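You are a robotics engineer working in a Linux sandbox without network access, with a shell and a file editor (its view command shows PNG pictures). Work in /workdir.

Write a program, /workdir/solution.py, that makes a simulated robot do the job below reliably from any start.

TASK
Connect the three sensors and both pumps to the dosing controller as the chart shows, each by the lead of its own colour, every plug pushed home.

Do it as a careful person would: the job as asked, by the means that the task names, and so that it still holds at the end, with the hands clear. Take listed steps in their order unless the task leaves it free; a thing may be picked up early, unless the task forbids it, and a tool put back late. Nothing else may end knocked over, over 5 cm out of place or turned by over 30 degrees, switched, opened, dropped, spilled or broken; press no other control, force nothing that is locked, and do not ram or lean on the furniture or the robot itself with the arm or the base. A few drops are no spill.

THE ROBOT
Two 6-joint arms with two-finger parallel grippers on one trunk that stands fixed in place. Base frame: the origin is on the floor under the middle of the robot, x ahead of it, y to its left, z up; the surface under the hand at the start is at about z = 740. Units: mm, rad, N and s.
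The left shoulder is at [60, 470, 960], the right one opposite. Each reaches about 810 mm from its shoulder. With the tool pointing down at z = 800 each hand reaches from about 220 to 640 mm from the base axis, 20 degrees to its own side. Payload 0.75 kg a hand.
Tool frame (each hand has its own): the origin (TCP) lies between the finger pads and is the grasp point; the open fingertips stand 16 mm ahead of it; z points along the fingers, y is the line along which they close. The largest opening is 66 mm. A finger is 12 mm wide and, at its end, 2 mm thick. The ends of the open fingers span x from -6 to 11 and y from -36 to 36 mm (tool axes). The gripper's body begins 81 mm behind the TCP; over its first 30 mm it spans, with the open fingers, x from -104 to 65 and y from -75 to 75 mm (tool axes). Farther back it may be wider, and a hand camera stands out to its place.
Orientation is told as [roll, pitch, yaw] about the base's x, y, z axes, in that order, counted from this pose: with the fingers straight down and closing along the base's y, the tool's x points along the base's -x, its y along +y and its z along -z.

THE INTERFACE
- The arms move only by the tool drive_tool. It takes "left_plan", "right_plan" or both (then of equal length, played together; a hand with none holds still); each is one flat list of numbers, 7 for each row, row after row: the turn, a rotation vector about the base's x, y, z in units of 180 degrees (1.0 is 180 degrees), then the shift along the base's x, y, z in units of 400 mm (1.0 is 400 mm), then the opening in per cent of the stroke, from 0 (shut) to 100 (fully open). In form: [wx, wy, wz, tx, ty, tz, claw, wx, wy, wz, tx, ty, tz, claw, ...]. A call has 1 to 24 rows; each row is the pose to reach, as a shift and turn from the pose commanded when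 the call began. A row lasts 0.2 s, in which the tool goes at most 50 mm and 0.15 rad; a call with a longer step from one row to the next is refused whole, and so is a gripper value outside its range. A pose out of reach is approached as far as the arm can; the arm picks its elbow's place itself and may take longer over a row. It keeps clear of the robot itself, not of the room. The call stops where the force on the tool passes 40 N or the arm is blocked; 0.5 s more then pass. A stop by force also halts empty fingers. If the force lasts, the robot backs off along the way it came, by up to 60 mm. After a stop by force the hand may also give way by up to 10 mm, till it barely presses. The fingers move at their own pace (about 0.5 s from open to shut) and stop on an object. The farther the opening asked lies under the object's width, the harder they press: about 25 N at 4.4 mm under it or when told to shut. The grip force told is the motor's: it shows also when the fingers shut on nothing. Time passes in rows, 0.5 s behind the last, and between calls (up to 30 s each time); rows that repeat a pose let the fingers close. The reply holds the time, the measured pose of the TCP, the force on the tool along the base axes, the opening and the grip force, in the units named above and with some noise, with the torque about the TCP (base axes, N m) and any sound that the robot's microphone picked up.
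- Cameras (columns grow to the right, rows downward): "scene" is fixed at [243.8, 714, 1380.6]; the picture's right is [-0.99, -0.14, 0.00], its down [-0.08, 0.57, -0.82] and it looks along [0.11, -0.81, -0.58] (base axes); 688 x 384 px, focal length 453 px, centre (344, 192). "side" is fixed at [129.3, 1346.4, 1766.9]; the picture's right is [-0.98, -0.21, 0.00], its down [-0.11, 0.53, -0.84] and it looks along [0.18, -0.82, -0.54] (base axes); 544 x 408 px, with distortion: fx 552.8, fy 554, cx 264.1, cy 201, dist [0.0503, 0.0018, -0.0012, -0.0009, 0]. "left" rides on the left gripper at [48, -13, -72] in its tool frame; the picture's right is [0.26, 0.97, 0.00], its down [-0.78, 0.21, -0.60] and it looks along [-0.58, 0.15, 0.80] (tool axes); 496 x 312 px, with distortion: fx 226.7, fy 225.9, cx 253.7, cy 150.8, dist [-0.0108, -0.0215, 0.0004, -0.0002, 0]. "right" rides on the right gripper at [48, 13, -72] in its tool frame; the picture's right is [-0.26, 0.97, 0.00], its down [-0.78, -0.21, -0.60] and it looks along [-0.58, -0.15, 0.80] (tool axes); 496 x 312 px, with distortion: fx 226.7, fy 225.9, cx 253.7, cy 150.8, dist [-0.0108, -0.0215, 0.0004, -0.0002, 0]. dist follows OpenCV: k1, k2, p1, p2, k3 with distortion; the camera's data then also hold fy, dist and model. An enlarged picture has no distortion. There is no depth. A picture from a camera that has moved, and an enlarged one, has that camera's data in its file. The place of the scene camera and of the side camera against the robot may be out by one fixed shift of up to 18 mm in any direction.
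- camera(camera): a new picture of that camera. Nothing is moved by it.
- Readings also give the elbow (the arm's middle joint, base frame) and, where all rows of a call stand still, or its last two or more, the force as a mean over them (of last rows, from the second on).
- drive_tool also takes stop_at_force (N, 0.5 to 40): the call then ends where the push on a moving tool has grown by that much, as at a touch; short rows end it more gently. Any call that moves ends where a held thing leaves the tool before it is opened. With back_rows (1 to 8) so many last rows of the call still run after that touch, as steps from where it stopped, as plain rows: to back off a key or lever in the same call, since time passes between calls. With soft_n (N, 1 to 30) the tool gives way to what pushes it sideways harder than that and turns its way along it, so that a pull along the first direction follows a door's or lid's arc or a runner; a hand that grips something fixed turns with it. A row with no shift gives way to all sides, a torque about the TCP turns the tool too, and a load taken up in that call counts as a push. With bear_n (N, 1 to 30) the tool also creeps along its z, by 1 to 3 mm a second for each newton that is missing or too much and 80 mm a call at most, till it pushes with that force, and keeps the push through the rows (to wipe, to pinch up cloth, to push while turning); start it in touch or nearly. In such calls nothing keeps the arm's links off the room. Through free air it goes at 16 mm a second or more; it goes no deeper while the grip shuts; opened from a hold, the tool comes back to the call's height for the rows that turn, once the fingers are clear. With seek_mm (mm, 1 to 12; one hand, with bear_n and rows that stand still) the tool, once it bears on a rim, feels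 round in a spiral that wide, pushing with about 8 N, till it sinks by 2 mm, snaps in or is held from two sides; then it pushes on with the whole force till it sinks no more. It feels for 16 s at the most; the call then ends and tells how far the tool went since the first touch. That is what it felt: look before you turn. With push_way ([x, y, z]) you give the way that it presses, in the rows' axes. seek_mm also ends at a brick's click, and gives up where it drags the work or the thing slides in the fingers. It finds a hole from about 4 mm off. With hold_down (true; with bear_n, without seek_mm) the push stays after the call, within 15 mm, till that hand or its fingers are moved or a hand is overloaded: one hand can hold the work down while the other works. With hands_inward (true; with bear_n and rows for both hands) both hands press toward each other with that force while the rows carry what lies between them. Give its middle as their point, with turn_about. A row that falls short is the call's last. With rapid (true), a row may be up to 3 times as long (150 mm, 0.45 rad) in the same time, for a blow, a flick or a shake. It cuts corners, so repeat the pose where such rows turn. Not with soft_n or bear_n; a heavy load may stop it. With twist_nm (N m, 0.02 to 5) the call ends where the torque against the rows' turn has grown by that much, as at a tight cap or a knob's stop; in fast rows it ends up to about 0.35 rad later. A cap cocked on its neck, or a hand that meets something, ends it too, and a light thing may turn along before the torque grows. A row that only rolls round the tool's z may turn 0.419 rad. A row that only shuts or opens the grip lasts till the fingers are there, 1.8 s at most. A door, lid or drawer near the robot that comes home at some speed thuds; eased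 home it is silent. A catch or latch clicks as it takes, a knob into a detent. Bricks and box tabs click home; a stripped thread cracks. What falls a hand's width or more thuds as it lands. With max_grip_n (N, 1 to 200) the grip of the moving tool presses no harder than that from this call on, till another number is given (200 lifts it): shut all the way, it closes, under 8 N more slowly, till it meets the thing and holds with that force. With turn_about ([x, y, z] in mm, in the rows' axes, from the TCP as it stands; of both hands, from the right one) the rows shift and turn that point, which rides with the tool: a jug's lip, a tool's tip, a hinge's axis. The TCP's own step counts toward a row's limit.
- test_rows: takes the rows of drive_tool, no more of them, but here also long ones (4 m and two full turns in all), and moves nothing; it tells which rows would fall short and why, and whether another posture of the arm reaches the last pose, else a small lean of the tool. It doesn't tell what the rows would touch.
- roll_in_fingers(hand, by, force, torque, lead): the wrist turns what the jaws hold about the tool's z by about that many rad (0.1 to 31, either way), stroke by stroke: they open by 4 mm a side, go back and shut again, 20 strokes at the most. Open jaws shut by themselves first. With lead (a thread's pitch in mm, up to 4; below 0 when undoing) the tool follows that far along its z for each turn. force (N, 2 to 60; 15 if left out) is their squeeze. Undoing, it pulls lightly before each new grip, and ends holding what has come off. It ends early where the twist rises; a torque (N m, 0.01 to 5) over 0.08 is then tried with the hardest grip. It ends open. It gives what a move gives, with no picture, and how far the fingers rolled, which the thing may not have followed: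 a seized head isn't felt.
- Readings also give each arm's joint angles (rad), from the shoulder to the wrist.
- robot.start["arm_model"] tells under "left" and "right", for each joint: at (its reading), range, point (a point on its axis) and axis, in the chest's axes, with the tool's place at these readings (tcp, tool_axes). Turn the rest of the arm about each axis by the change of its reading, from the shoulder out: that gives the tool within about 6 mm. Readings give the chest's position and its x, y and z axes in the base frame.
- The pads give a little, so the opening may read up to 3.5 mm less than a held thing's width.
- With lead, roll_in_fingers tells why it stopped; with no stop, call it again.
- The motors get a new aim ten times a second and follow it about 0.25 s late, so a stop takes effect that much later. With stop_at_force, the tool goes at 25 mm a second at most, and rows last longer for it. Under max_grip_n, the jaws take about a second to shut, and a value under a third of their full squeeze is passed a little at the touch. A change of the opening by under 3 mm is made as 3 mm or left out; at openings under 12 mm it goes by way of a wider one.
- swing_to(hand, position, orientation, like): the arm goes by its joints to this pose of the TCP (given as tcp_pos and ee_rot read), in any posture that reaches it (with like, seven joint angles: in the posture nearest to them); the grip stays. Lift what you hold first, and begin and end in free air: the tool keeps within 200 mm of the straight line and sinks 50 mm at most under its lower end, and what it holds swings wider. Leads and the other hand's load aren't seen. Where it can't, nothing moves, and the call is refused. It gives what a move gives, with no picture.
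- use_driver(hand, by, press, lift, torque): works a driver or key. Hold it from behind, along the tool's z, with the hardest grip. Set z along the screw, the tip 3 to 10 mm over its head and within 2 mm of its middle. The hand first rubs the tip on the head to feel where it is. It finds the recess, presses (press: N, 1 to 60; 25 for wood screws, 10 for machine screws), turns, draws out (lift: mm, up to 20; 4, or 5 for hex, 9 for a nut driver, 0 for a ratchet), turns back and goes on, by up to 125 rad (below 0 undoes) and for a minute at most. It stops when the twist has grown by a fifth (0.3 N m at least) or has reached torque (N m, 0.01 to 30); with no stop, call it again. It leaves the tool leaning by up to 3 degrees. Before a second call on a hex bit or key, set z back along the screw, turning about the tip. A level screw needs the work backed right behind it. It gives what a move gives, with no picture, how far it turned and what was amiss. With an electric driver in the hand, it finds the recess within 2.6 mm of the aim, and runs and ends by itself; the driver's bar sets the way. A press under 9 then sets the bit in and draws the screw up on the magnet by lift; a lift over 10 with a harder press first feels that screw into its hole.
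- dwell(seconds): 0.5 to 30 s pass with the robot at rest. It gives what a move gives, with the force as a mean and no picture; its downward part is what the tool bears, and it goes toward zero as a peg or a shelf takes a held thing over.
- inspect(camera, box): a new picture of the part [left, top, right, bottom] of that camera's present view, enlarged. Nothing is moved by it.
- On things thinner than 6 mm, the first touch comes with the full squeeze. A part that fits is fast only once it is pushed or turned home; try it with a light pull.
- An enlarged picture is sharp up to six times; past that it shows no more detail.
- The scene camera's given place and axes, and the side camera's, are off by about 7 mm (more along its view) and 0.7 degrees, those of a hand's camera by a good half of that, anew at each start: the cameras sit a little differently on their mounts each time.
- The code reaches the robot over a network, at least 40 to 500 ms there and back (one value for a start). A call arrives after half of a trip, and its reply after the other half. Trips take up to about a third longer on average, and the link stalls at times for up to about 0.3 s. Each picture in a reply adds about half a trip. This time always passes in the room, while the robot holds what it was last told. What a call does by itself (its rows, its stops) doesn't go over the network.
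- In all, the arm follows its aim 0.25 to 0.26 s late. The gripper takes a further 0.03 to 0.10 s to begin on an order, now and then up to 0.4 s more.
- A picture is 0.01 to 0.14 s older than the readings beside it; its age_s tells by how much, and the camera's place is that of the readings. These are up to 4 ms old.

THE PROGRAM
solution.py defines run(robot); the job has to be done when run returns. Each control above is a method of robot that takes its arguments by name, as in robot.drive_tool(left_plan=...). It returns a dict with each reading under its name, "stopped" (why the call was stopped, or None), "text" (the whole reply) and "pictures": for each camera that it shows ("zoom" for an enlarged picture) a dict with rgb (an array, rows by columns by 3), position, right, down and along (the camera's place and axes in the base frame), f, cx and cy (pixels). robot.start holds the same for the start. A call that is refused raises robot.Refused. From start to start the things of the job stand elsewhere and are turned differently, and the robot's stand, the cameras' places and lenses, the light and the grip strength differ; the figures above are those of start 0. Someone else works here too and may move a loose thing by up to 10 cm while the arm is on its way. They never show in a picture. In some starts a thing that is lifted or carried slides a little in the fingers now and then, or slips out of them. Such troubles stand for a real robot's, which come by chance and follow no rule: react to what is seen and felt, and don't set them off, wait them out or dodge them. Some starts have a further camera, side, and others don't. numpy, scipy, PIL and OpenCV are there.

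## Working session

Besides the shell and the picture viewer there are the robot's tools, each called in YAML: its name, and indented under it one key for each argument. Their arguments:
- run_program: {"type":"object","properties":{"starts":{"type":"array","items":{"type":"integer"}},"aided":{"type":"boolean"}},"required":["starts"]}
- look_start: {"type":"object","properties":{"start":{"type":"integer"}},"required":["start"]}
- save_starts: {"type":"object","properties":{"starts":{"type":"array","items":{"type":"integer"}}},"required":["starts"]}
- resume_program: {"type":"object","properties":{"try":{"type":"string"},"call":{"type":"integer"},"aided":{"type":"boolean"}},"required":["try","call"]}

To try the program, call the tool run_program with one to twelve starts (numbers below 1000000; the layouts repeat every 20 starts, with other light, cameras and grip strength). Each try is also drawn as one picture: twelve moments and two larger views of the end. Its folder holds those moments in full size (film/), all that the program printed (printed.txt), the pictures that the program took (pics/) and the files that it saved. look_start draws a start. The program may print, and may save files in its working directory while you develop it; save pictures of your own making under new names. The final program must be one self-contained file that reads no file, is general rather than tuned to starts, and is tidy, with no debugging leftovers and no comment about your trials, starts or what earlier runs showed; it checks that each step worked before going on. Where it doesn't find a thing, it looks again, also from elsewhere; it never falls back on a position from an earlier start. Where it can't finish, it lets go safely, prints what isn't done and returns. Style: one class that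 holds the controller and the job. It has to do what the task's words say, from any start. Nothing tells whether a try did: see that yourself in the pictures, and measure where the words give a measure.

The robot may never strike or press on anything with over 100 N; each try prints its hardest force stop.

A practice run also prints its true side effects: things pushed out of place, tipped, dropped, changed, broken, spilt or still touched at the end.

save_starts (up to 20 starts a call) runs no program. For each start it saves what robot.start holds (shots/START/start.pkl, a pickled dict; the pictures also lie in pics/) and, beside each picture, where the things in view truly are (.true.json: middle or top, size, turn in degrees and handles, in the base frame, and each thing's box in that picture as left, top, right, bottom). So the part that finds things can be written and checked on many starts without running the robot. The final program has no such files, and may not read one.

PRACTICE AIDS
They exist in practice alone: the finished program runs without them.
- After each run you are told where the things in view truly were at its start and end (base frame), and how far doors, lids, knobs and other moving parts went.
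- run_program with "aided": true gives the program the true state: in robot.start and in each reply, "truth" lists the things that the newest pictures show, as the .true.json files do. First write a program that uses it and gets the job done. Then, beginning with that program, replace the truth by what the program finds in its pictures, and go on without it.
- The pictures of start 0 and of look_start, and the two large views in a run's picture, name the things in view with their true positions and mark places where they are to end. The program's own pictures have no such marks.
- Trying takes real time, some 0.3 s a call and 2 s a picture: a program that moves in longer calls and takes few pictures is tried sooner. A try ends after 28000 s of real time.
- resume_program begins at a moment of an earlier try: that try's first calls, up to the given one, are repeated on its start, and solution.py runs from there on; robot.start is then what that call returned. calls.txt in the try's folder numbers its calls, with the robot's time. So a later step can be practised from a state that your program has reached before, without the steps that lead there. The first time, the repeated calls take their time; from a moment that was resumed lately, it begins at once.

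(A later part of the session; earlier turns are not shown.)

```bash
cd /workdir; cat src/a_head.py
```

```text
"""Connects the three sensors and both pumps to the dosing controller.

The hand cameras are the only eyes.  The row of coloured socket rings serves to find the
devices and to calibrate each arm; plugs are found, on the table and between the fingers, by
fitting their outline.  Poses are 4 x 4 matrices in the base frame; units are mm, rad and N.
"""
import itertools
from collections import Counter
from types import SimpleNamespace as Record

import cv2
import numpy as np

DEG = np.pi / 180
X, Y, Z = np.eye(3)
TABLE = 740.0

# The leads, by the chart: hue, the device that each one serves, and the length of its pins.
HUE = {"blue": 222, "yellow": 46, "green": 139, "purple": 269, "red": 3}
DEVICE = {"blue": "pH sensor", "yellow": "REDOX sensor", "green": "TEMP sensor",
          "purple": "ENZYME pump", "red": "ACID pump"}
PIN = {"blue": 14.0, "yellow": 14.0, "green": 14.0, "purple": 10.0, "red": 10.0}

# The sockets in the frame of their row (x into the devices, y to the left along the row).
SOCKETS = {("blue", "device"): 315.0, ("yellow", "device"): 252.0, ("green", "device"): 189.0,
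           ("blue", "controller"): 90.0, ("yellow", "controller"): 45.0,
           ("green", "controller"): 0.0, ("purple", "controller"): -60.0,
           ("red", "controller"): -110.0, ("purple", "device"): -220.0, ("red", "device"): -315.0}
SOCKET_HEIGHT = 45.0
DEVICE_TOP, ROW_HALF_LENGTH = 80.0, 375.0
CHART_BEHIND, CHART_TOP = 100.0, 230.0
RING_RADIUS, RING_OUTER = 10.2, 12.3

# A plug in its own frame (x toward the pin, origin in the middle of its square body).
HALF_LENGTH, HALF_WIDTH, ROUNDING, BOOT = 14.0, 6.97, 2.95, 10.2
CORD_LENGTH, CORD_WIDTH = 460.0, 5.0
GAP_WANTED, GAP_ALLOWED = 0.65, 1.1
NARROWEST_GRIP, WIDEST_GRIP = 11.0, 19.2

# The hand in the tool frame.
FINGERS_DOWN = np.diag([-1.0, 1.0, -1.0, 1.0])
STROKE = 66.0
TIP_CORNER = (8.6, 15.5)
WRIST, FULL_STRETCH = 200.0, 603.0
JOINTS, JOINT_MARGIN = [0, 1, 3, 4, 5, 6], 0.12
SIDE = {"left": 1, "right": -1}

# The robot's stand and the feet of its arms, and the distance that the robot keeps from them.
STAND_FRONT, STAND_TOP, KEEP_OFF = 170.0, 820.0, 9.0
FOOT, FOOT_RADIUS, FOOT_TOP = (60.0, 470.0), 100.0, 884.0


# ---------------------------------------------------------------- geometry

def rotation(vector):
    return cv2.Rodrigues(np.asarray(vector, float).reshape(3, 1))[0]


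def rotation_vector(matrix):
    skew = np.array([matrix[2, 1] - matrix[1, 2], matrix[0, 2] - matrix[2, 0],
                     matrix[1, 0] - matrix[0, 1]]) / 2
    sine = np.linalg.norm(skew)
    return skew * np.arctan2(sine, (np.trace(matrix) - 1) / 2) / max(sine, 1e-12)


def pose(position=(0, 0, 0), roll=0.0, pitch=0.0, yaw=0.0):
    result = np.eye(4)
    result[:3, :3] = rotation(Z * yaw) @ rotation(Y * pitch) @ rotation(X * roll)
    result[:3, 3] = position
    return result


def inverse(frame):
    return np.linalg.inv(frame)


def carried(frame, points):
    return np.asarray(points, float) @ frame[:3, :3].T + frame[:3, 3]


def nudged(frame, change):
    """The frame shifted, and turned about its own origin, by six numbers in the outer axes."""
    result = frame.copy()
    result[:3, 3] += change[:3]
    result[:3, :3] = rotation(change[3:]) @ frame[:3, :3]
    return result


def change_between(start, end):
    return np.r_[end[:3, 3] - start[:3, 3], rotation_vector(end[:3, :3] @ start[:3, :3].T)]


def raised(frame, height):
    return pose(Z * height) @ frame


def heading(frame):
    return np.arctan2(frame[1, 0], frame[0, 0])


def wrapped(angle):
    return (angle + np.pi) % (2 * np.pi) - np.pi


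def angle_about(axis, start, end):
    return np.arctan2(np.linalg.det([axis, start, end]), start @ end - (axis @ start) * (axis @ end))


def grid(xs, ys, zs):
    return np.array(list(itertools.product(xs, ys, zs)), float)


def cheapest(choices):
    return min(choices, key=lambda choice: choice[0])


def forward(arm, joints):
    """The tool's pose at these joint angles."""
    chain = np.eye(4)
    for axis, point, turn in zip(arm.axes, arm.points, joints - arm.at):
        link = np.eye(4)
        link[:3, :3] = rotation(axis * turn)
        link[:3, 3] = point - link[:3, :3] @ point
        chain = chain @ link
    return chain @ arm.home


def backward(arm, tool):
    """The joint angles for a pose, in the arm's starting posture; None if out of reach."""
    axes, (_, shoulder, elbow, _, wrist, _) = arm.axes, arm.points
    moved = tool @ inverse(arm.home)
    upper, fore, goal = elbow - shoulder, wrist - elbow, carried(moved, wrist) - shoulder
    cosine = (goal @ goal - upper @ upper - fore @ fore) / (2 * np.sqrt((upper @ upper) * (fore @ fore)))
    if abs(cosine) > 1:
        return None
    turns = np.zeros(6)
    turns[0] = angle_about(axes[0], wrist - shoulder, goal)
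    bend = angle_about(axes[2], upper, fore)
    turns[2] = np.sign(bend) * np.arccos(cosine) - bend
    swing, fold = rotation(axes[0] * turns[0]), rotation(axes[2] * turns[2])
    turns[1] = angle_about(axes[1], upper + fold @ fore, swing.T @ goal)
    rest = (swing @ rotation(axes[1] * turns[1]) @ fold).T @ moved[:3, :3]
    aim = rest @ axes[5]
    bend = angle_about(axes[4], axes[3], axes[5])
    turns[4] = np.sign(bend) * np.arccos(np.clip(aim @ axes[3], -1, 1)) - bend
    nod = rotation(axes[4] * turns[4])
    turns[3] = angle_about(axes[3], nod @ axes[5], aim)
    turns[5] = angle_about(axes[5], axes[4], (rotation(axes[3] * turns[3]) @ nod).T @ rest @ axes[4])
    return wrapped(arm.at + turns)


def hand(position=(0, 0, 0), lean=0.0, tilt=0.0, yaw=0.0):
    """A tool pose with the fingers down, tilted forward, leant sideways and turned (degrees)."""
    return pose(position, roll=lean * DEG, yaw=yaw * DEG) @ pose(pitch=-tilt * DEG) @ FINGERS_DOWN


def grip_on_plug(lean, tilt, shift):
    """The tool's pose in a lying plug's frame, with the fingertips just over the table."""
    sine, cosine = np.sin(tilt * DEG), np.cos(tilt * DEG)
    height = 16 * cosine + max(8.6 * sine, -4 * sine) + (11 * abs(np.sin(lean * DEG)) - 6) / np.cos(lean * DEG)
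    return pose(roll=lean * DEG) @ hand((shift - 2.5 + 2.5 * cosine - 10 * sine, 0, height), tilt=tilt)


def askew(width):
    """By how much a plug's body is rolled out of square with fingers that are this far apart."""
    return np.interp(width, (13.2, 15.2, 15.9), (0, 24, 45)) * DEG


def squeezed(plug, width):
    """How a plug sits, in the tool frame, once the fingers have closed on it to this width."""
    axis = plug[:3, 0] * [1, 0, 1] / np.hypot(plug[0, 0], plug[2, 0])
    held = pose(plug[:3, 3] * [1, 0, 1])
    held[:3, :3] = np.c_[axis, Y, np.cross(axis, Y)]
    return held @ pose(roll=-np.copysign(askew(width), plug[1, 2]))


def hand_points(opening):
    """Points on the surface of the hand, each with the distance that it has to keep from things."""
    fingers = [(x, side * (opening / 2 + np.interp(z, (-81, -45, 15), (34, 26, 2))), z, np.interp(z, (-45, 0), (3, 0)))
               for z in range(15, -76, -9) for side in (1, -1)
               for x in (-5 - 0.22 * (15 - z), 2, 9 + 0.19 * (15 - z))]
    body = np.vstack([grid((-28, 0, 28), np.linspace(-70, 70, 11), (-81, -105)),
                      grid(np.linspace(-104, -48, 5), (-25, 0, 25), (-97, -130)),
                      grid((40, 63), (-15, 15), (-73, -95)),
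                      grid((-40, 40), (-40, 40), (-130, -165, -200))])
    return np.vstack([fingers, np.c_[body, np.full(len(body), 5.0)]])


def stand_gap(points):
    """How far points lie from the robot's stand and the feet of its arms."""
    x, y, z = points.T
    return np.minimum(np.maximum(x - STAND_FRONT, z - STAND_TOP),
                      np.maximum(np.hypot(x - FOOT[0], np.abs(y) - FOOT[1]) - FOOT_RADIUS, z - FOOT_TOP))


def jacobian(function, values, step=1e-5):
    """How the pose that the function gives changes with each of the values."""
    here = function(values)
    return np.array([change_between(here, function(values + d)) / step
                     for d in np.eye(len(values)) * step]).T


# ---------------------------------------------------------------- pictures

def white_of(rgb):
    """What a camera makes of white: the level of the bright pixels, in the hue of those not burnt out."""
    pixels = rgb.reshape(-1, 3)[::7] + 0.5
    level = np.percentile(pixels.mean(1), 78)
    pixels = pixels[pixels.max(1) < 250]
    pixels = pixels[pixels.mean(1) > 0.55 * level]
    return level * np.median(pixels / pixels.mean(1, keepdims=True), axis=0)


def tint(image, colour):
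    """How much of the colour each white-balanced pixel has, and whether it is of that hue."""
    a = image[..., 0] - (image[..., 1] + image[..., 2]) / 2
    b = 0.866 * (image[..., 1] - image[..., 2])
    cosine, sine = np.cos(HUE[colour] * DEG), np.sin(HUE[colour] * DEG)
    amount = a * cosine + b * sine
    return amount, (np.abs(b * cosine - a * sine) < 0.36 * amount) & (amount > 0.05)


def coloured(image, colour, saturation=0.27):
    amount, of_hue = tint(image, colour)
    return of_hue & (amount > saturation * image.max(-1))


def project(view, points):
    local = (np.asarray(points, float) - view.camera[:3, 3]) @ view.camera[:3, :3]
    return view.centre + view.f * local[..., :2] / np.maximum(local[..., 2:], 1.0)


def rays(view, pixels):
    """Directions through the pixels, scaled to unit depth."""
    flat = (np.asarray(pixels, float) - view.centre) / view.f
    return flat @ view.camera[:3, :2].T + view.camera[:3, 2]


def scale_at(view, point):
    """Pixels to a millimetre."""
    return view.f / max((point - view.camera[:3, 3]) @ view.camera[:3, 2], 1.0)


def in_picture(view, pixels, margin=2):
    size = np.array(view.image.shape[1::-1])
    return np.all((pixels >= margin) & (pixels < size - 1 - margin), axis=-1)


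def sampled(image, pixels):
    pixels = np.clip(pixels, -1e4, 1e4).astype(np.float32)
    return cv2.remap(image, pixels[..., 0], pixels[..., 1], cv2.INTER_LINEAR,
                     borderMode=cv2.BORDER_REPLICATE)


def edge_slopes(view, points, normals, pivot):
    """How far points move along their picture normals as they are shifted or turned about a pivot."""
    offsets = points - view.camera[:3, 3]
    depth = (offsets @ view.camera[:3, 2])[:, None]
    across = normals @ view.camera[:3, :2].T
    slope = view.f / depth * (across - (across * offsets).sum(1, keepdims=True) / depth * view.camera[:3, 2])
    return np.c_[slope, np.cross(points - pivot, slope)]


def robust_step(slopes, errors, information, drift, tolerance, noise):
    """The change that best explains the errors, given a prior; far outliers count for little."""
    step = np.zeros(len(drift))
    for width in np.array([4, 2, 1, 1]) * tolerance:
        weights = 1 / (1 + ((errors - slopes @ step) / width) ** 2) ** 2 / noise ** 2
        total = slopes.T @ (slopes * weights[:, None]) + information
        step = np.linalg.solve(total, slopes.T @ (weights * errors) - information @ drift)
    return step, total


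def whole_rings(view):
    """Coloured rings with a dark middle, as (colour, pixel, place judged from the size)."""
    found = []
    for colour in HUE:
        mask = coloured(view.image, colour, 0.25).astype(np.uint8)
        contours, tree = cv2.findContours(mask, cv2.RETR_CCOMP, cv2.CHAIN_APPROX_NONE)
        for index, hole in enumerate(contours):
            if tree[0, index, 3] < 0 or len(hole) < 10:
                continue
            rim = contours[tree[0, index, 3]]
            area = cv2.contourArea(rim)
            pixel, diameters, _ = cv2.fitEllipse(rim)
            if (min(diameters) < 7 or not 0.15 < cv2.contourArea(hole) / area < 0.8
                    or abs(np.pi * diameters[0] * diameters[1] / 4 / area - 1) > 0.06
                    or sampled(view.image, np.array([[pixel]])).mean() > 0.6):
                continue
            depth = 2 * RING_OUTER * view.f / max(diameters)
            found.append((colour, np.array(pixel), view.camera[:3, 3] + rays(view, pixel) * depth))
    return found


def ring_arcs(view, colour, socket, reach):
    """Where the middle of a ring's band is seen: (points of the ring, picture normals, pixels)."""
    angles = np.linspace(0, 2 * np.pi, 48, endpoint=False)
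    spokes = np.c_[0 * angles, np.cos(angles), np.sin(angles)]
    step = 0.125
    radii = RING_RADIUS + np.arange(-reach - 3, reach + 3, step)
    pixels = project(view, carried(socket, spokes[:, None] * radii[None, :, None]))
    profiles = sampled(view.image, pixels)
    amounts, good = tint(profiles, colour)[0], coloured(profiles, colour, 0.2)
    near = np.abs(radii - RING_RADIUS) < reach
    hits = []
    for spoke, amount, usable in zip(spokes, amounts, good & near & in_picture(view, pixels).all(1)[:, None]):
        if not usable.any():
            continue
        peak = np.argmax(amount * usable)
        low = np.nonzero(amount < amount[peak] / 2)[0]
        if not (low < peak).any() or not (low > peak).any():
            continue
        first, last = low[low < peak][-1], low[low > peak][0]
        inner = radii[first] + step * (amount[peak] / 2 - amount[first]) / (amount[first + 1] - amount[first])
        outer = radii[last] - step * (amount[peak] / 2 - amount[last]) / (amount[last - 1] - amount[last])
        if 2.6 < outer - inner < 4.4 + 2.5 / scale_at(view, socket[:3, 3]):
            hits.append(np.r_[spoke, (inner + outer) / 2])
    if len(hits) < 6:
        return np.zeros((0, 3)), np.zeros((0, 2)), np.zeros((0, 2))
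    spokes, radii = np.array(hits)[:, :3], np.array(hits)[:, 3:]
    points = carried(socket, spokes * RING_RADIUS)
    along = project(view, carried(socket, spokes * RING_RADIUS + 0.1 * np.cross(X, spokes))) - project(view, points)
    normals = along[:, ::-1] * [1, -1] / np.linalg.norm(along, axis=1, keepdims=True)
    return points, normals, project(view, carried(socket, spokes * radii))


def plug_parts():
    """Surface points of a plug's convex parts: body, boot and the start of the cord."""
    a, b = np.meshgrid(*[np.linspace(0, np.pi / 2, 6)] * 2)
    corner = np.stack([np.cos(a) * np.cos(b), np.sin(a) * np.cos(b), np.sin(b)], -1).reshape(-1, 3)
    corner = (corner - 1) * ROUNDING + [HALF_LENGTH, HALF_WIDTH, HALF_WIDTH]
    angles = np.linspace(0, 2 * np.pi, 24, endpoint=False)

    def circle(behind, radius):
        return np.c_[0 * angles - HALF_LENGTH - behind, radius * np.cos(angles), radius * np.sin(angles)]

    return [np.vstack([corner * signs for signs in grid(*[(1, -1)] * 3)]),
            np.vstack([circle(0, 4.45), circle(BOOT, 2.9)]),
            np.vstack([circle(BOOT, 2.0), circle(BOOT + 8, 2.4)])]


PLUG_PARTS = plug_parts()


def plug_outline(view, plug, count=70):
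    """Points on the outline of a plug's body and boot, and their outward picture normals."""
    pixels = [project(view, carried(plug, part)).astype(np.float32) for part in PLUG_PARTS]
    hulls = [cv2.convexHull(p, returnPoints=False)[:, 0] for p in pixels]
    polygons = [p[hull] for p, hull in zip(pixels, hulls)]
    step = max(cv2.arcLength(polygons[0], True) / count, 0.05)
    points, normals = [], []
    for part in (0, 1):
        corners = PLUG_PARTS[part][hulls[part]]
        sides = np.roll(polygons[part], -1, 0) - polygons[part]
        lengths = np.linalg.norm(sides, axis=1) + 1e-9
        ends = np.cumsum(lengths)
        marks = np.arange(step / 2, ends[-1], step)
        side = np.searchsorted(ends, marks)
        share = (1 - (ends[side] - marks) / lengths[side])[:, None]
        free = np.array([all(cv2.pointPolygonTest(polygons[other], (float(u), float(v)), True) < -step / 2
                             for other in range(3) if other != part)
                         for u, v in polygons[part][side] + sides[side] * share], bool)
        points.append((corners[side] * (1 - share) + np.roll(corners, -1, 0)[side] * share)[free])
        normals.append((sides[side, ::-1] * [1, -1] / lengths[side, None])[free])
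    return carried(plug, np.vstack(points)), np.vstack(normals)


def colour_edges(view, colour, pixels, normals, reach):
    """How far along each normal the colour ends, and whether such an edge is there."""
    half = 5
    offsets = np.arange(-2 * reach - half - 2, 2 * reach + half + 3) / 2
    profiles = sampled(view.image, pixels[:, None] + normals[:, None] * offsets[None, :, None])
    inside = coloured(profiles, colour)
    ends = (inside[:, :-1] & ~inside[:, 1:])[:, half:-half]
    end = np.where(ends, np.abs(offsets[half:-half - 1]), 1e9).argmin(1)
    rows = np.arange(len(pixels))
    window = profiles[rows[:, None], end[:, None] + np.arange(2 * half + 2)]
    contrast = window[:, 0] - window[:, -1]
    axis = contrast - 0.75 * contrast.mean(1, keepdims=True)
    shares = ((window - window[:, -1:]) * axis[:, None]).sum(2) / np.maximum((contrast * axis).sum(1), 1e-6)[:, None]
    found = offsets[end] + (np.clip(shares, 0, 1).sum(1) - 0.5) / 2
    valid = (ends[rows, end] & inside[rows, end] & ~inside[rows, end + 2 * half + 1]
             & in_picture(view, pixels + normals * found[:, None]))
    return found, valid


def sharp_edges(view, colour, pixels, normals, reach):
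    """How far along each normal the sharpest edge lies, and whether it has the colour inside it."""
    offsets = np.arange(-2 * reach - 3, 2 * reach + 4) / 2
    lines = pixels[:, None] + normals[:, None] * offsets[None, :, None]
    along = (normals[:, ::-1] * [1, -1])[:, None]
    profiles = np.mean([sampled(view.image, lines + along * shift) for shift in (-1, 0, 1)], axis=0)
    levels = np.sqrt(profiles)
    change = np.linalg.norm(levels[:, 4:] - levels[:, :-4], axis=2)
    peak = np.argmax(change[:, 1:-1] * np.exp(-0.5 * (offsets[3:-3] / reach) ** 2), axis=1) + 1
    rows = np.arange(len(pixels))
    before, top, after = (change[rows, peak + shift] for shift in (-1, 0, 1))
    found = offsets[peak + 2] + np.clip((after - before) / np.maximum(4 * top - 2 * (before + after), 1e-6), -1, 1) / 2
    edges = pixels + normals * found[:, None]
    inside = coloured(sampled(view.image, (edges - 4 * normals)[None])[0], colour)
    return found, inside & (top > 0.06) & in_picture(view, edges)


def fit_plug(view, colour, guess, spread, fine_edges=sharp_edges):
    """A plug's pose from its outline, and the share of the outline that agrees with it.

    The spread tells how far it may be from the guess, along and about its own axes.
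    """
    axes = np.kron(np.eye(2), guess[:3, :3])
    information = axes @ np.diag(np.array(spread, float) ** -2) @ axes.T
    plug = guess
    for reach in (5, 3, 2, 1.2, 0.8, 0.6, 0.4):
        scale = scale_at(view, plug[:3, 3])
        if not 0.2 < scale < 25:
            return guess, 0.0
        points, normals = plug_outline(view, plug)
        edges = fine_edges if reach < 1.5 and scale > 3 else colour_edges
        errors, valid = edges(view, colour, project(view, points), normals, max(2, int(reach * scale + 1)))
        slopes = edge_slopes(view, points, normals, plug[:3, 3])
        tolerance = max(0.5, reach * scale / 4)
        step, _ = robust_step(slopes[valid], errors[valid], information, change_between(guess, plug),
                              tolerance, 2 * tolerance)
        plug = nudged(plug, step)
    return plug, np.mean(valid & (np.abs(errors - slopes @ step) < max(0.8, 0.2 * scale)))


def outline_match(view, mask, plug, shifts, band=1.8):
    """For each shift of a plug, the share of its outline with colour inside and none outside."""
    points, normals = plug_outline(view, plug, 30)
    pixels = project(view, points[None] + shifts[:, None])
    normals = normals * band * scale_at(view, plug[:3, 3])
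    return np.mean(sampled(mask, pixels - normals) * (1 - sampled(mask, pixels + normals)), axis=1)


def right_way_round(view, mask, plug):
    """From 1, where there is colour behind a plug's body and none before it, to -1 for the reverse."""
    boot, pin = (project(view, carried(plug, np.outer(way * np.arange(19, 30), X))) for way in (-1, 1))
    return np.mean(sampled(mask, boot[None])) - np.mean(sampled(mask, pin[None]))


def plug_near(view, colour, mask, place):
    """The plug that best fits the colour round a place on the table: (score, pose, quality)."""
    def fitted(guess, slack):
        plug, quality = fit_plug(view, colour, guess, (8, 8, 3, slack, slack, 0.3), colour_edges)
        return quality + 0.15 * right_way_round(view, mask, plug) - slack / 2, plug, quality

    guesses = []
    for yaw in np.arange(24) * 15 * DEG:
        shifts = grid((-6, -3, 0, 3, 6), (-2, 0, 2), (0,)) @ rotation(Z * yaw).T
        match = outline_match(view, mask, pose(place, yaw=yaw), shifts)
        guesses.append((match.max(), yaw, place + shifts[match.argmax()]))
    guesses.sort(key=lambda guess: -guess[0])
    opposite = next(g for g in guesses if abs(wrapped(g[1] - guesses[0][1])) > 100 * DEG)
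    fits = [fitted(pose(at, yaw=yaw), 0.08) for match, yaw, at in (guesses[0], opposite) if match > 0.35]
    if fits and max(fit[2] for fit in fits) < 0.8 and scale_at(view, place) > 1.2:
        for _, flat, _ in list(fits):
            sight = (view.camera[:3, 3] - flat[:3, 3]) / (view.camera[2, 3] - flat[2, 3])
            fits += [fitted(pose(flat[:3, 3] + sight * (place[2] + 14 * pitch - flat[2, 3]), roll, pitch, heading(flat)), 0.25)
                     for roll in (0.35, -0.35) for pitch in (0, 0.45)]
    return max(fits, key=lambda fit: fit[0], default=(0, None, 0))


def lying_plugs(view, colour, wanted):
    """The plugs of a colour that lie on the table at places that `wanted` accepts."""
    mask = coloured(view.image, colour, 0.3)
    thickness = cv2.distanceTransform(mask.astype(np.uint8), cv2.DIST_L2, 5)
    rows, columns = np.nonzero((thickness >= cv2.dilate(thickness, np.ones((5, 5)))) & (thickness > 2))
    directions = rays(view, np.c_[columns, rows])
    depths = (TABLE + 7 - view.camera[2, 3]) / np.minimum(directions[:, 2], -0.05)
    places = view.camera[:3, 3] + directions * depths[:, None]
    radii = (thickness[rows, columns] - 0.5) * depths / view.f
    mask, tried, found = mask.astype(np.float32), [], []
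    for index in np.argsort(-radii):
        place = places[index]
        if (4.3 < radii[index] < 15 and directions[index, 2] < -0.25 and wanted(place)
                and all(np.linalg.norm(place - other) > 14 for other in tried)):
            tried.append(place)
    for _, plug, quality in sorted((plug_near(view, colour, mask, place) for place in tried), key=lambda fit: -fit[0]):
        if quality > 0.45 and all(np.linalg.norm(plug[:3, 3] - other.pose[:3, 3]) > 12 for other in found):
            found.append(Record(colour=colour, pose=plug, quality=quality, eye=view.camera[:3, 3]))
    return found


def standing_plug(view, plug):
    """The best fit for a plug that seemed to lie flat from afar, should its cord hold it up on its pin."""
    place, fits = plug.pose[:3, 3], []
    sight = (plug.eye - place) / (plug.eye[2] - place[2])
    for pitch, turn, roll in grid((0.5, 0.8, 1.1), (0, 0.4, -0.4), (0, 0.5, -0.5)):
        guess = pose(place + sight * (TABLE + 22 * np.sin(pitch) - place[2]), roll, pitch, heading(plug.pose) + turn)
        fits.append(fit_plug(view, plug.colour, guess, (8, 8, 5, 0.3, 0.3, 0.3), colour_edges))
    best, quality = max(fits, key=lambda fit: fit[1])
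    return Record(colour=plug.colour, pose=best, quality=quality, eye=view.camera[:3, 3])


def cord_behind(view, plug):
    """Bare places along the cord of a lying plug, as (length of cord, pose), as far as it can be followed."""
    mask = coloured(view.image, plug.colour).astype(np.float32)
    place = np.r_[carried(plug.pose, -X * (HALF_LENGTH + BOOT))[:2], TABLE + 3]
    course, turns, trail, hidden = heading(plug.pose), np.arange(-45, 46, 5) * DEG, [], 0
    for length in range(32, 352, 8):
        ways = -np.c_[np.cos(course + turns), np.sin(course + turns), 0 * turns]
        pixels = project(view, place + ways[:, None] * np.arange(2, 17, 2)[:, None])
        cover = (sampled(mask, pixels) * in_picture(view, pixels)).mean(1)
        best = np.argmax(cover - 0.1 * np.abs(turns))
        hidden = hidden + 1 if cover[best] < 0.35 else 0
        if hidden > 5:
            break
        course, place = course + turns[best], place + 8 * ways[best]
        if cover[best] > 0.6 and length % 16:
            trail.append((length, pose(place, yaw=course)))
    return trail


def cord_shift(far, near, colour, place):
    """How far a place on a cord, which may be off the table, truly lies from where the far view put it."""
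    sight = (far.camera[:3, 3] - place[:3, 3]) / (far.camera[2, 3] - place[2, 3])
    heights, asides, _ = grid(range(0, 46, 3), range(-4, 5), (0,)).T
    shifts = np.outer(heights, sight) + np.outer(asides, place[:3, 1])
    points = shifts[:, None] + carried(place, grid(range(-6, 7, 2), (-2, 0, 2), (0,)))
    cover = sampled(coloured(near.image, colour).astype(np.float32), project(near, points)).mean(1)
    return shifts[np.argmax(cover - heights / 200 - np.abs(asides) / 30)]


def cords_in(view):
    """A mask of all that has the colour of a lead."""
    return np.any([coloured(view.image, colour, 0.35) for colour in HUE], axis=0).astype(np.float32)


def note_room(view, cords, plug):
    """Notes whether another lead covers a lying plug, and where the fingers fit best beside it."""
    def pixels(points):
        return project(view, carried(plug.pose, points))

    top = sampled(view.image, pixels(grid(range(-12, 12), (-2, 0, 2), (HALF_WIDTH,)))[None])
    plug.covered = tint(top, plug.colour)[1].mean() < 0.88
    own = np.zeros(cords.shape, np.uint8)
    for part in PLUG_PARTS:
        cv2.fillConvexPoly(own, cv2.convexHull(pixels(part).round().astype(np.int32)), 1)
    own = cv2.dilate(own, np.ones((3, 3)), iterations=int(1 + 0.5 * scale_at(view, plug.pose[:3, 3])))
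    sides = np.arange(7.5, 24, 1.5)
    points = grid(np.arange(-18, 19, 1.5), np.r_[-sides, sides], (-4,))
    taken = sampled(cords * (1 - own), pixels(points)[None])[0]
    choices = []
    for shift, opening in itertools.product((0, -3, -6, 3), (28, 24, 21)):
        swept = (np.clip((9 - np.abs(points[:, 0] - shift)) / 3, 0, 1)
                 * np.clip((opening / 2 + 6 - np.abs(points[:, 1])) / 3, 0, 1))
        choices.append((taken @ swept / 25 + abs(shift) / 30 + (28 - opening) / 50, shift, opening))
    plug.crowding, plug.shift, plug.opening = min(choices)


def other_lead_caught(view, colour, held, width):
    """Whether the cord of another lead runs between the fingers, over the plug that they hold."""
    points = carried(squeezed(held, 0), grid(range(-10, 13), np.linspace(-width / 2, width / 2, 9), (0,)))
    between = sampled(view.image, project(view, carried(view.tool, points - 5 * Z))[None])
    return np.any([coloured(between, other, 0.35) for other in HUE if other != colour], axis=0).mean() > 0.08


def fingertip_rays(views):
    """Directions, in the camera's axes, to the corners of both fingertips, which stay dark in all views."""
    dark = np.all([(v.image.max(2) < 0.55) & (np.ptp(v.image, axis=2) < 0.13) for v in views], axis=0)
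    dark = cv2.morphologyEx(dark.astype(np.uint8), cv2.MORPH_OPEN,
                            cv2.getStructuringElement(cv2.MORPH_ELLIPSE, (5, 5)))
    labels = cv2.connectedComponents(dark)[1]
    view, corners = views[0], []
    for side, border in ((-1, labels[:, :5]), (1, labels[:, -5:])):
        if not border.any():
            return None
        rows, columns = np.nonzero(labels == np.bincount(border[border > 0]).argmax())
        x, y, z = (rays(view, np.c_[columns, rows]) @ view.tool[:3, :3]).T
        best = np.argmax(np.arctan2(x, z) - 0.5 * side * y / np.hypot(x, z))
        corners.append(np.array([x[best], y[best], z[best]]))
    return corners
```

```bash
cd /workdir; cat src/b_core.py
```

```text
class Wiring:
    """The controller of both arms, and the job."""

    # Unknowns of one arm: joint offsets, joint sag, the camera's shift and turn on its mount.
    ARM_SPREAD = np.r_[np.array([1.2, 1, 1, 2, 2, 2, 0.01, 0.5, 0.5, 0.7, 0.7, 0.01]) * DEG,
                       [5.0] * 3, [0.4 * DEG] * 3]
    ROW_SPREAD = np.array([100, 100, 1.5, 8 * DEG])
    VIEW_SPREAD = np.r_[[0.8] * 3, [0.2 * DEG] * 3]
    # The joints: half the band in which friction holds them, and their stiffness (N mm / rad).
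    FRICTION = np.array([5, 14, 9, 7, 6, 9]) * 1e-3
    STIFFNESS = np.array([270, 450, 410, 80, 140, 36]) * 1e3

    def __init__(self, robot):
        self.robot = robot
        self.reply = robot.start
        self.arms = {name: self.new_arm(name, index) for index, name in enumerate(SIDE)}
        self.unknowns = np.zeros(40)
        self.covariance = np.diag(np.r_[self.ARM_SPREAD, self.ARM_SPREAD, self.ROW_SPREAD] ** 2)
        self.row_found = False
        self.plugged = {}
        self.loose = []
        self.table_views = []
        self.vain_searches = self.jolts = 0
        self.setbacks, self.snags, self.tugs = Counter(), Counter(), Counter()
        self.failed_grips, self.tugged_at = [], []
        self.pushed_again = set()

    def new_arm(self, name, index):
        start = self.robot.start
        model, chest = start["arm_model"][name], np.array(start["chest position"])
        axes = np.array(model["axis"], float)[JOINTS]
        lowest, highest = np.array(model["range"])[JOINTS].T
        home = pose(chest + model["tcp"])
        left, _, right = np.linalg.svd(np.array(model["tool_axes"]).T)
        home[:3, :3] = left @ right
        arm = Record(name=name, side=SIDE[name], slots=slice(18 * index, 18 * index + 18), home=home,
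                     at=np.array(model["at"])[JOINTS], middle=(highest + lowest) / 2, travel=(highest - lowest) / 2,
                     points=np.array(model["point"])[JOINTS] + chest,
                     axes=axes / np.linalg.norm(axes, axis=1, keepdims=True),
                     white=white_of(start["pictures"][name]["rgb"]),
                     opening=STROKE, working=True, held=None)
        arm.mount = inverse(self.read_pose(arm)) @ self.camera_pose(start["pictures"][name])
        arm.joints = backward(arm, self.read_pose(arm))
        arm.command = arm.joints.copy()
        arm.lag = np.c_[np.zeros(6), self.FRICTION]
        arm.lag_covariance = np.array([np.diag([0.02, 0.5 * f]) ** 2 for f in self.FRICTION])
        return arm

    # ------------------------------------------------------------ where things truly are

    def read_pose(self, arm):
        return pose(self.reply[arm.name + "_tcp_pos"], *self.reply[arm.name + "_ee_rot"]) @ FINGERS_DOWN

    def width(self, arm):
        return self.reply[arm.name + "_grip_width"]

    def force(self, arm):
        return np.array(self.reply[arm.name + "_ft_force"])

    @staticmethod
    def camera_pose(picture):
        camera = pose(picture["position"])
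        left, _, right = np.linalg.svd(np.c_[picture["right"], picture["down"], picture["along"]])
        camera[:3, :3] = left @ right
        return camera

    def load(self, arm, joints):
        """The lever of the hand's weight about each joint, in half metres."""
        weight = pose((0, 0, -130))
        return -jacobian(lambda q: forward(arm, q) @ weight, joints)[2] / 500

    def joint_errors(self, arm, load, unknowns):
        own = unknowns[arm.slots]
        return own[:6] + own[6:12] * load

    def true_tool(self, arm, joints=None):
        joints = arm.joints if joints is None else joints
        return forward(arm, joints + self.joint_errors(arm, self.load(arm, joints), self.unknowns))

    def joints_for(self, arm, tool):
        """What the joints read when the tool is truly at this pose."""
        joints = backward(arm, tool)
        if joints is None:
            raise RuntimeError("a pose is out of reach")
        return joints - self.joint_errors(arm, self.load(arm, joints), self.unknowns)

    def true_mount(self, arm, unknowns):
        return nudged(arm.mount, unknowns[arm.slots][12:])

    def row(self, unknowns=None):
        x, y, z, yaw = (self.unknowns if unknowns is None else unknowns)[36:40]
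        return pose((x, y, TABLE + SOCKET_HEIGHT + z), yaw=yaw)

    def socket(self, key):
        return self.row() @ pose(Y * SOCKETS[key])

    def look(self, arm, box=None):
        """A picture from a hand's camera, of the whole view or of a box in it."""
        height, width = self.robot.start["pictures"][arm.name]["rgb"].shape[:2]
        box = [0, 0, width, height] if box is None else box
        picture = self.robot.inspect(camera=arm.name, box=[float(edge) for edge in box])["pictures"]["zoom"]
        joints = backward(arm, self.camera_pose(picture) @ inverse(arm.mount))
        view = Record(arm=arm, image=(picture["rgb"] / arm.white).astype(np.float32), f=picture["f"],
                      centre=np.array([picture["cx"], picture["cy"]]),
                      joints=arm.joints if joints is None else joints)
        self.place_view(view, self.true_tool(arm, view.joints))
        return view

    def place_view(self, view, tool):
        view.tool = tool
        view.camera = tool @ self.true_mount(view.arm, self.unknowns)

    def look_at(self, arm, point, zoom):
        """An enlarged picture round a point that is given in the tool frame."""
        start = self.robot.start["pictures"][arm.name]
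        size = np.array(start["rgb"].shape[1::-1], float)
        lens = Record(camera=self.true_mount(arm, self.unknowns), f=start["f"],
                      centre=np.array([start["cx"], start["cy"]]))
        corner = np.clip(project(lens, point) - size / zoom / 2, 0, size - size / zoom)
        return self.look(arm, np.r_[corner, corner + size / zoom])

    def calibrate_mount(self, arm, views):
        """Finds where the camera sits on the hand from where it sees the open fingertips."""
        corners = fingertip_rays(views)
        if corners is None:
            return False
        width = self.width(arm)
        slopes, errors = [], []
        for side, ray in zip((-1, 1), corners):
            across = np.linalg.svd(ray[None])[2][1:]
            slopes.append(across)
            errors.append(across @ ([TIP_CORNER[0], side * width / 2, TIP_CORNER[1]] - arm.mount[:3, 3]))
        slopes, errors = np.vstack(slopes), np.concatenate(errors)
        shift = np.linalg.lstsq(slopes, errors, rcond=None)[0]
        if np.abs(slopes @ shift - errors).max() > 1.0 or np.linalg.norm(shift) > 20:
            return False
        slots = np.arange(12, 15) + arm.slots.start
        self.unknowns[slots] = shift
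        self.covariance[slots, slots] = 0.7 ** 2
        return True

    def match_rings(self, view):
        """Whole rings in the view, as (socket, pixel); the first time, this also places the row."""
        rings = [ring for ring in whole_rings(view) if abs(ring[2][2] - TABLE - SOCKET_HEIGHT) < 40]

        def matches(row, gate):
            pairs = {}
            for (colour, pixel, place), key in itertools.product(rings, SOCKETS):
                gap = np.linalg.norm(carried(row, Y * SOCKETS[key]) - place)
                if key[0] == colour and gap < pairs.get(key, (gate,))[0]:
                    pairs[key] = (gap, pixel)
            return pairs

        if self.row_found:
            return {key: pixel for key, (_, pixel) in matches(self.row(), 45).items()}
        best = (0, None, {})
        for (colour, _, place), key, yaw in itertools.product(rings, SOCKETS, np.arange(-30, 31, 3) * DEG):
            if key[0] == colour:
                row = pose(place, yaw=yaw) @ pose(-Y * SOCKETS[key])
                pairs = matches(row, 22)
                score = sum(1 - gap / 44 for gap, _ in pairs.values())
                if score > best[0]:
                    best = (score, row, pairs)
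        _, row, pairs = best
        if len(pairs) < 4:
            return {}
        self.unknowns[[36, 37, 39]] = row[0, 3], row[1, 3], heading(row)
        self.row_found = True
        return {key: pixel for key, (_, pixel) in pairs.items()}

    def sight_rings(self, view, rough=False, learn=True):
        """Fits the view to the socket rings in it, and tells how many points of each it saw.

        With learn, the arm's calibration and the place of the row are updated as well.
        """
        centres = self.match_rings(view) if rough else {}
        if not self.row_found or (rough and not centres):
            return {}
        arm, load = view.arm, self.load(view.arm, view.joints)

        def camera_in_row(state):
            tool = forward(arm, view.joints + self.joint_errors(arm, load, state))
            return nudged(inverse(self.row(state)) @ tool @ self.true_mount(arm, state), state[40:])

        prior = np.r_[self.unknowns, np.zeros(6)]
        information = np.diag(np.r_[np.zeros(40), self.VIEW_SPREAD ** -2])
        information[:40, :40] = np.linalg.inv(self.covariance)
        state, seen, total = prior.copy(), {}, information
        chain = jacobian(camera_in_row, state)
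        local = Record(**vars(view))
        for reach in [0, 0] * rough + [4.0, 2.0, 1.2]:
            local.camera = camera_in_row(state)
            if reach:
                sockets = {key: pose(Y * y) for key, y in SOCKETS.items()
                           if in_picture(local, project(local, Y * y), -60) and scale_at(local, Y * y) > 0.7}
                arcs = {key: ring_arcs(local, key[0], socket, reach) for key, socket in sockets.items()}
            else:
                arcs = {key: (np.tile(Y * SOCKETS[key], (2, 1)), np.eye(2), np.tile(pixel, (2, 1)))
                        for key, pixel in centres.items()}
            seen = {key: len(arc[0]) for key, arc in arcs.items() if len(arc[0])}
            if not seen:
                return {}
            points, normals, pixels = (np.vstack(part) for part in zip(*arcs.values()))
            errors = ((pixels - project(local, points)) * normals).sum(1)
            slopes = -edge_slopes(local, points, normals, local.camera[:3, 3]) @ chain
            scale = scale_at(local, points.mean(0))
            tolerance = max(0.6, reach * scale / 4) if reach else 30.0
            step, total = robust_step(slopes, errors, information, state - prior, tolerance, 0.6 + 0.15 * scale)
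            state += step
        if np.median(np.abs(errors - slopes @ step)) > 0.4 + 0.15 * scale:
            return {}
        if learn:
            self.unknowns, self.covariance = state[:40], np.linalg.inv(total)[:40, :40]
        self.place_view(view, self.row() @ camera_in_row(state) @ inverse(self.true_mount(arm, self.unknowns)))
        return seen

    # ------------------------------------------------------------ moving

    def drive(self, arm, path):
        """Sends commanded poses as rows of one call; tells whether the arm followed them to the end."""
        start = forward(arm, arm.command)
        rows = []
        for tool in path:
            change = change_between(start, tool)
            rows += [*change[3:] / np.pi, *change[:3] / 400, 100 * arm.opening / STROKE]
        self.reply = self.robot.drive_tool(**{arm.name + "_plan": [float(x) for x in rows]})
        joints = backward(arm, self.read_pose(arm))
        arm.joints = np.array(self.reply[arm.name + "_joint angles"])[JOINTS] if joints is None else joints
        command = backward(arm, path[-1])
        astray = np.linalg.norm(change_between(path[-1], self.read_pose(arm)) * [1, 1, 1, 200, 200, 200]) > 80
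        followed = not (astray or self.reply["stopped"])
        if not followed or command is None:
            command = arm.joints + arm.lag[:, 0]
            arm.lag_covariance[:, 0, 0] += 0.02 ** 2
        arm.command = arm.joints + wrapped(command - arm.joints)
        return followed

    @staticmethod
    def path_between(arm, first, last, stride):
        """Poses on a straight line between two postures; the tool turns as the joints would turn it."""
        start, end = forward(arm, first), forward(arm, last)
        count = max(1, int(np.ceil(np.linalg.norm(end[:3, 3] - start[:3, 3]) / stride)))
        while True:
            shares = np.arange(1, count + 1)[:, None] / count
            path = [forward(arm, joints) for joints in first + (last - first) * shares]
            for tool, position in zip(path, start[:3, 3] + (end[:3, 3] - start[:3, 3]) * shares):
                wrist = position - tool[:3, 2] * WRIST - arm.points[1]
                tool[:3, 3] = position - wrist * max(0, 1 - FULL_STRETCH / np.linalg.norm(wrist))
            steps = np.array([change_between(a, b) for a, b in zip([start] + path, path)])
            if np.linalg.norm(steps[:, 3:], axis=1).max() < 0.13 and np.linalg.norm(steps[:, :3], axis=1).max() < 48:
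                return path
            count += 1 + count // 8

    def learn_lag(self, arm, before, asked):
        """Updates, for each joint, the middle and the width of the band in which friction holds it."""
        moved, lag = arm.joints - before, arm.command - arm.joints
        distance = np.linalg.norm(moved)
        for joint in range(6):
            arm.lag_covariance[joint] += np.diag([(0.001 + 0.015 * distance) ** 2, (0.0003 + 0.002 * distance) ** 2])
            slope = np.array([1.0, np.sign(asked[joint])])
            surprise = lag[joint] - slope @ arm.lag[joint]
            if slope[1] and (moved[joint] * slope[1] > 0.003 or surprise * slope[1] > 0):
                spread = arm.lag_covariance[joint] @ slope
                gain = spread / (slope @ spread + 0.001 ** 2)
                arm.lag[joint] += gain * surprise
                arm.lag_covariance[joint] -= np.outer(gain, spread)
        arm.lag[:, 1] = np.clip(arm.lag[:, 1], 0.2 * self.FRICTION, 3 * self.FRICTION)

    def command_for(self, arm, joints, start):
        """The command that brings the joints to these angles against their friction."""
        asked = joints - start
        asked[np.abs(asked) < 0.0007] = 0
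        middle, width = arm.lag.T
        resting = np.clip(arm.command, joints + middle - 0.6 * width, joints + middle + 0.6 * width)
        return np.where(asked == 0, resting, joints + middle + np.sign(asked) * width), asked

    def move(self, arm, tool, stride=35.0, via=(), may_spin=False):
        """Takes the tool to a true pose in one go; unless it may spin round, the wrist stops at its limit."""
        before = arm.joints
        postures = [before] + [self.joints_for(arm, waypoint) for waypoint in (*via, tool)]
        for last, joints in zip(postures, postures[1:]):
            if not may_spin and abs(joints[5] - last[5]) > np.pi:
                joints[5] = np.copysign(arm.travel[5] - JOINT_MARGIN, last[5])
        command, asked = self.command_for(arm, postures[-1], postures[-2])
        commands = [arm.command] + [joints + arm.lag[:, 0] for joints in postures[1:-1]] + [command]
        path = [row for first, last in zip(commands, commands[1:])
                for row in self.path_between(arm, first, last, stride)]
        path.append(path[-1])
        for first in range(0, len(path), 21):
            if not self.drive(arm, path[first:first + 21]):
                self.jolts += 1
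                raise RuntimeError(self.reply["stopped"] or "the arm did not get there")
        if not via:
            self.learn_lag(arm, before, asked)

    def miss(self, arm, tool):
        return tool[:3, 3] - self.true_tool(arm)[:3, 3]

    def servo(self, arm, tool, tolerance, stride=35.0, tries=4):
        """Moves to a true pose, and again until the tool is within the tolerance of it."""
        for _ in range(tries):
            self.move(arm, tool, stride)
            if np.linalg.norm(self.miss(arm, tool)) < tolerance:
                break

    def set_opening(self, arm, opening):
        arm.opening = opening
        self.drive(arm, [forward(arm, arm.command)] * 3)
        return self.width(arm)
```

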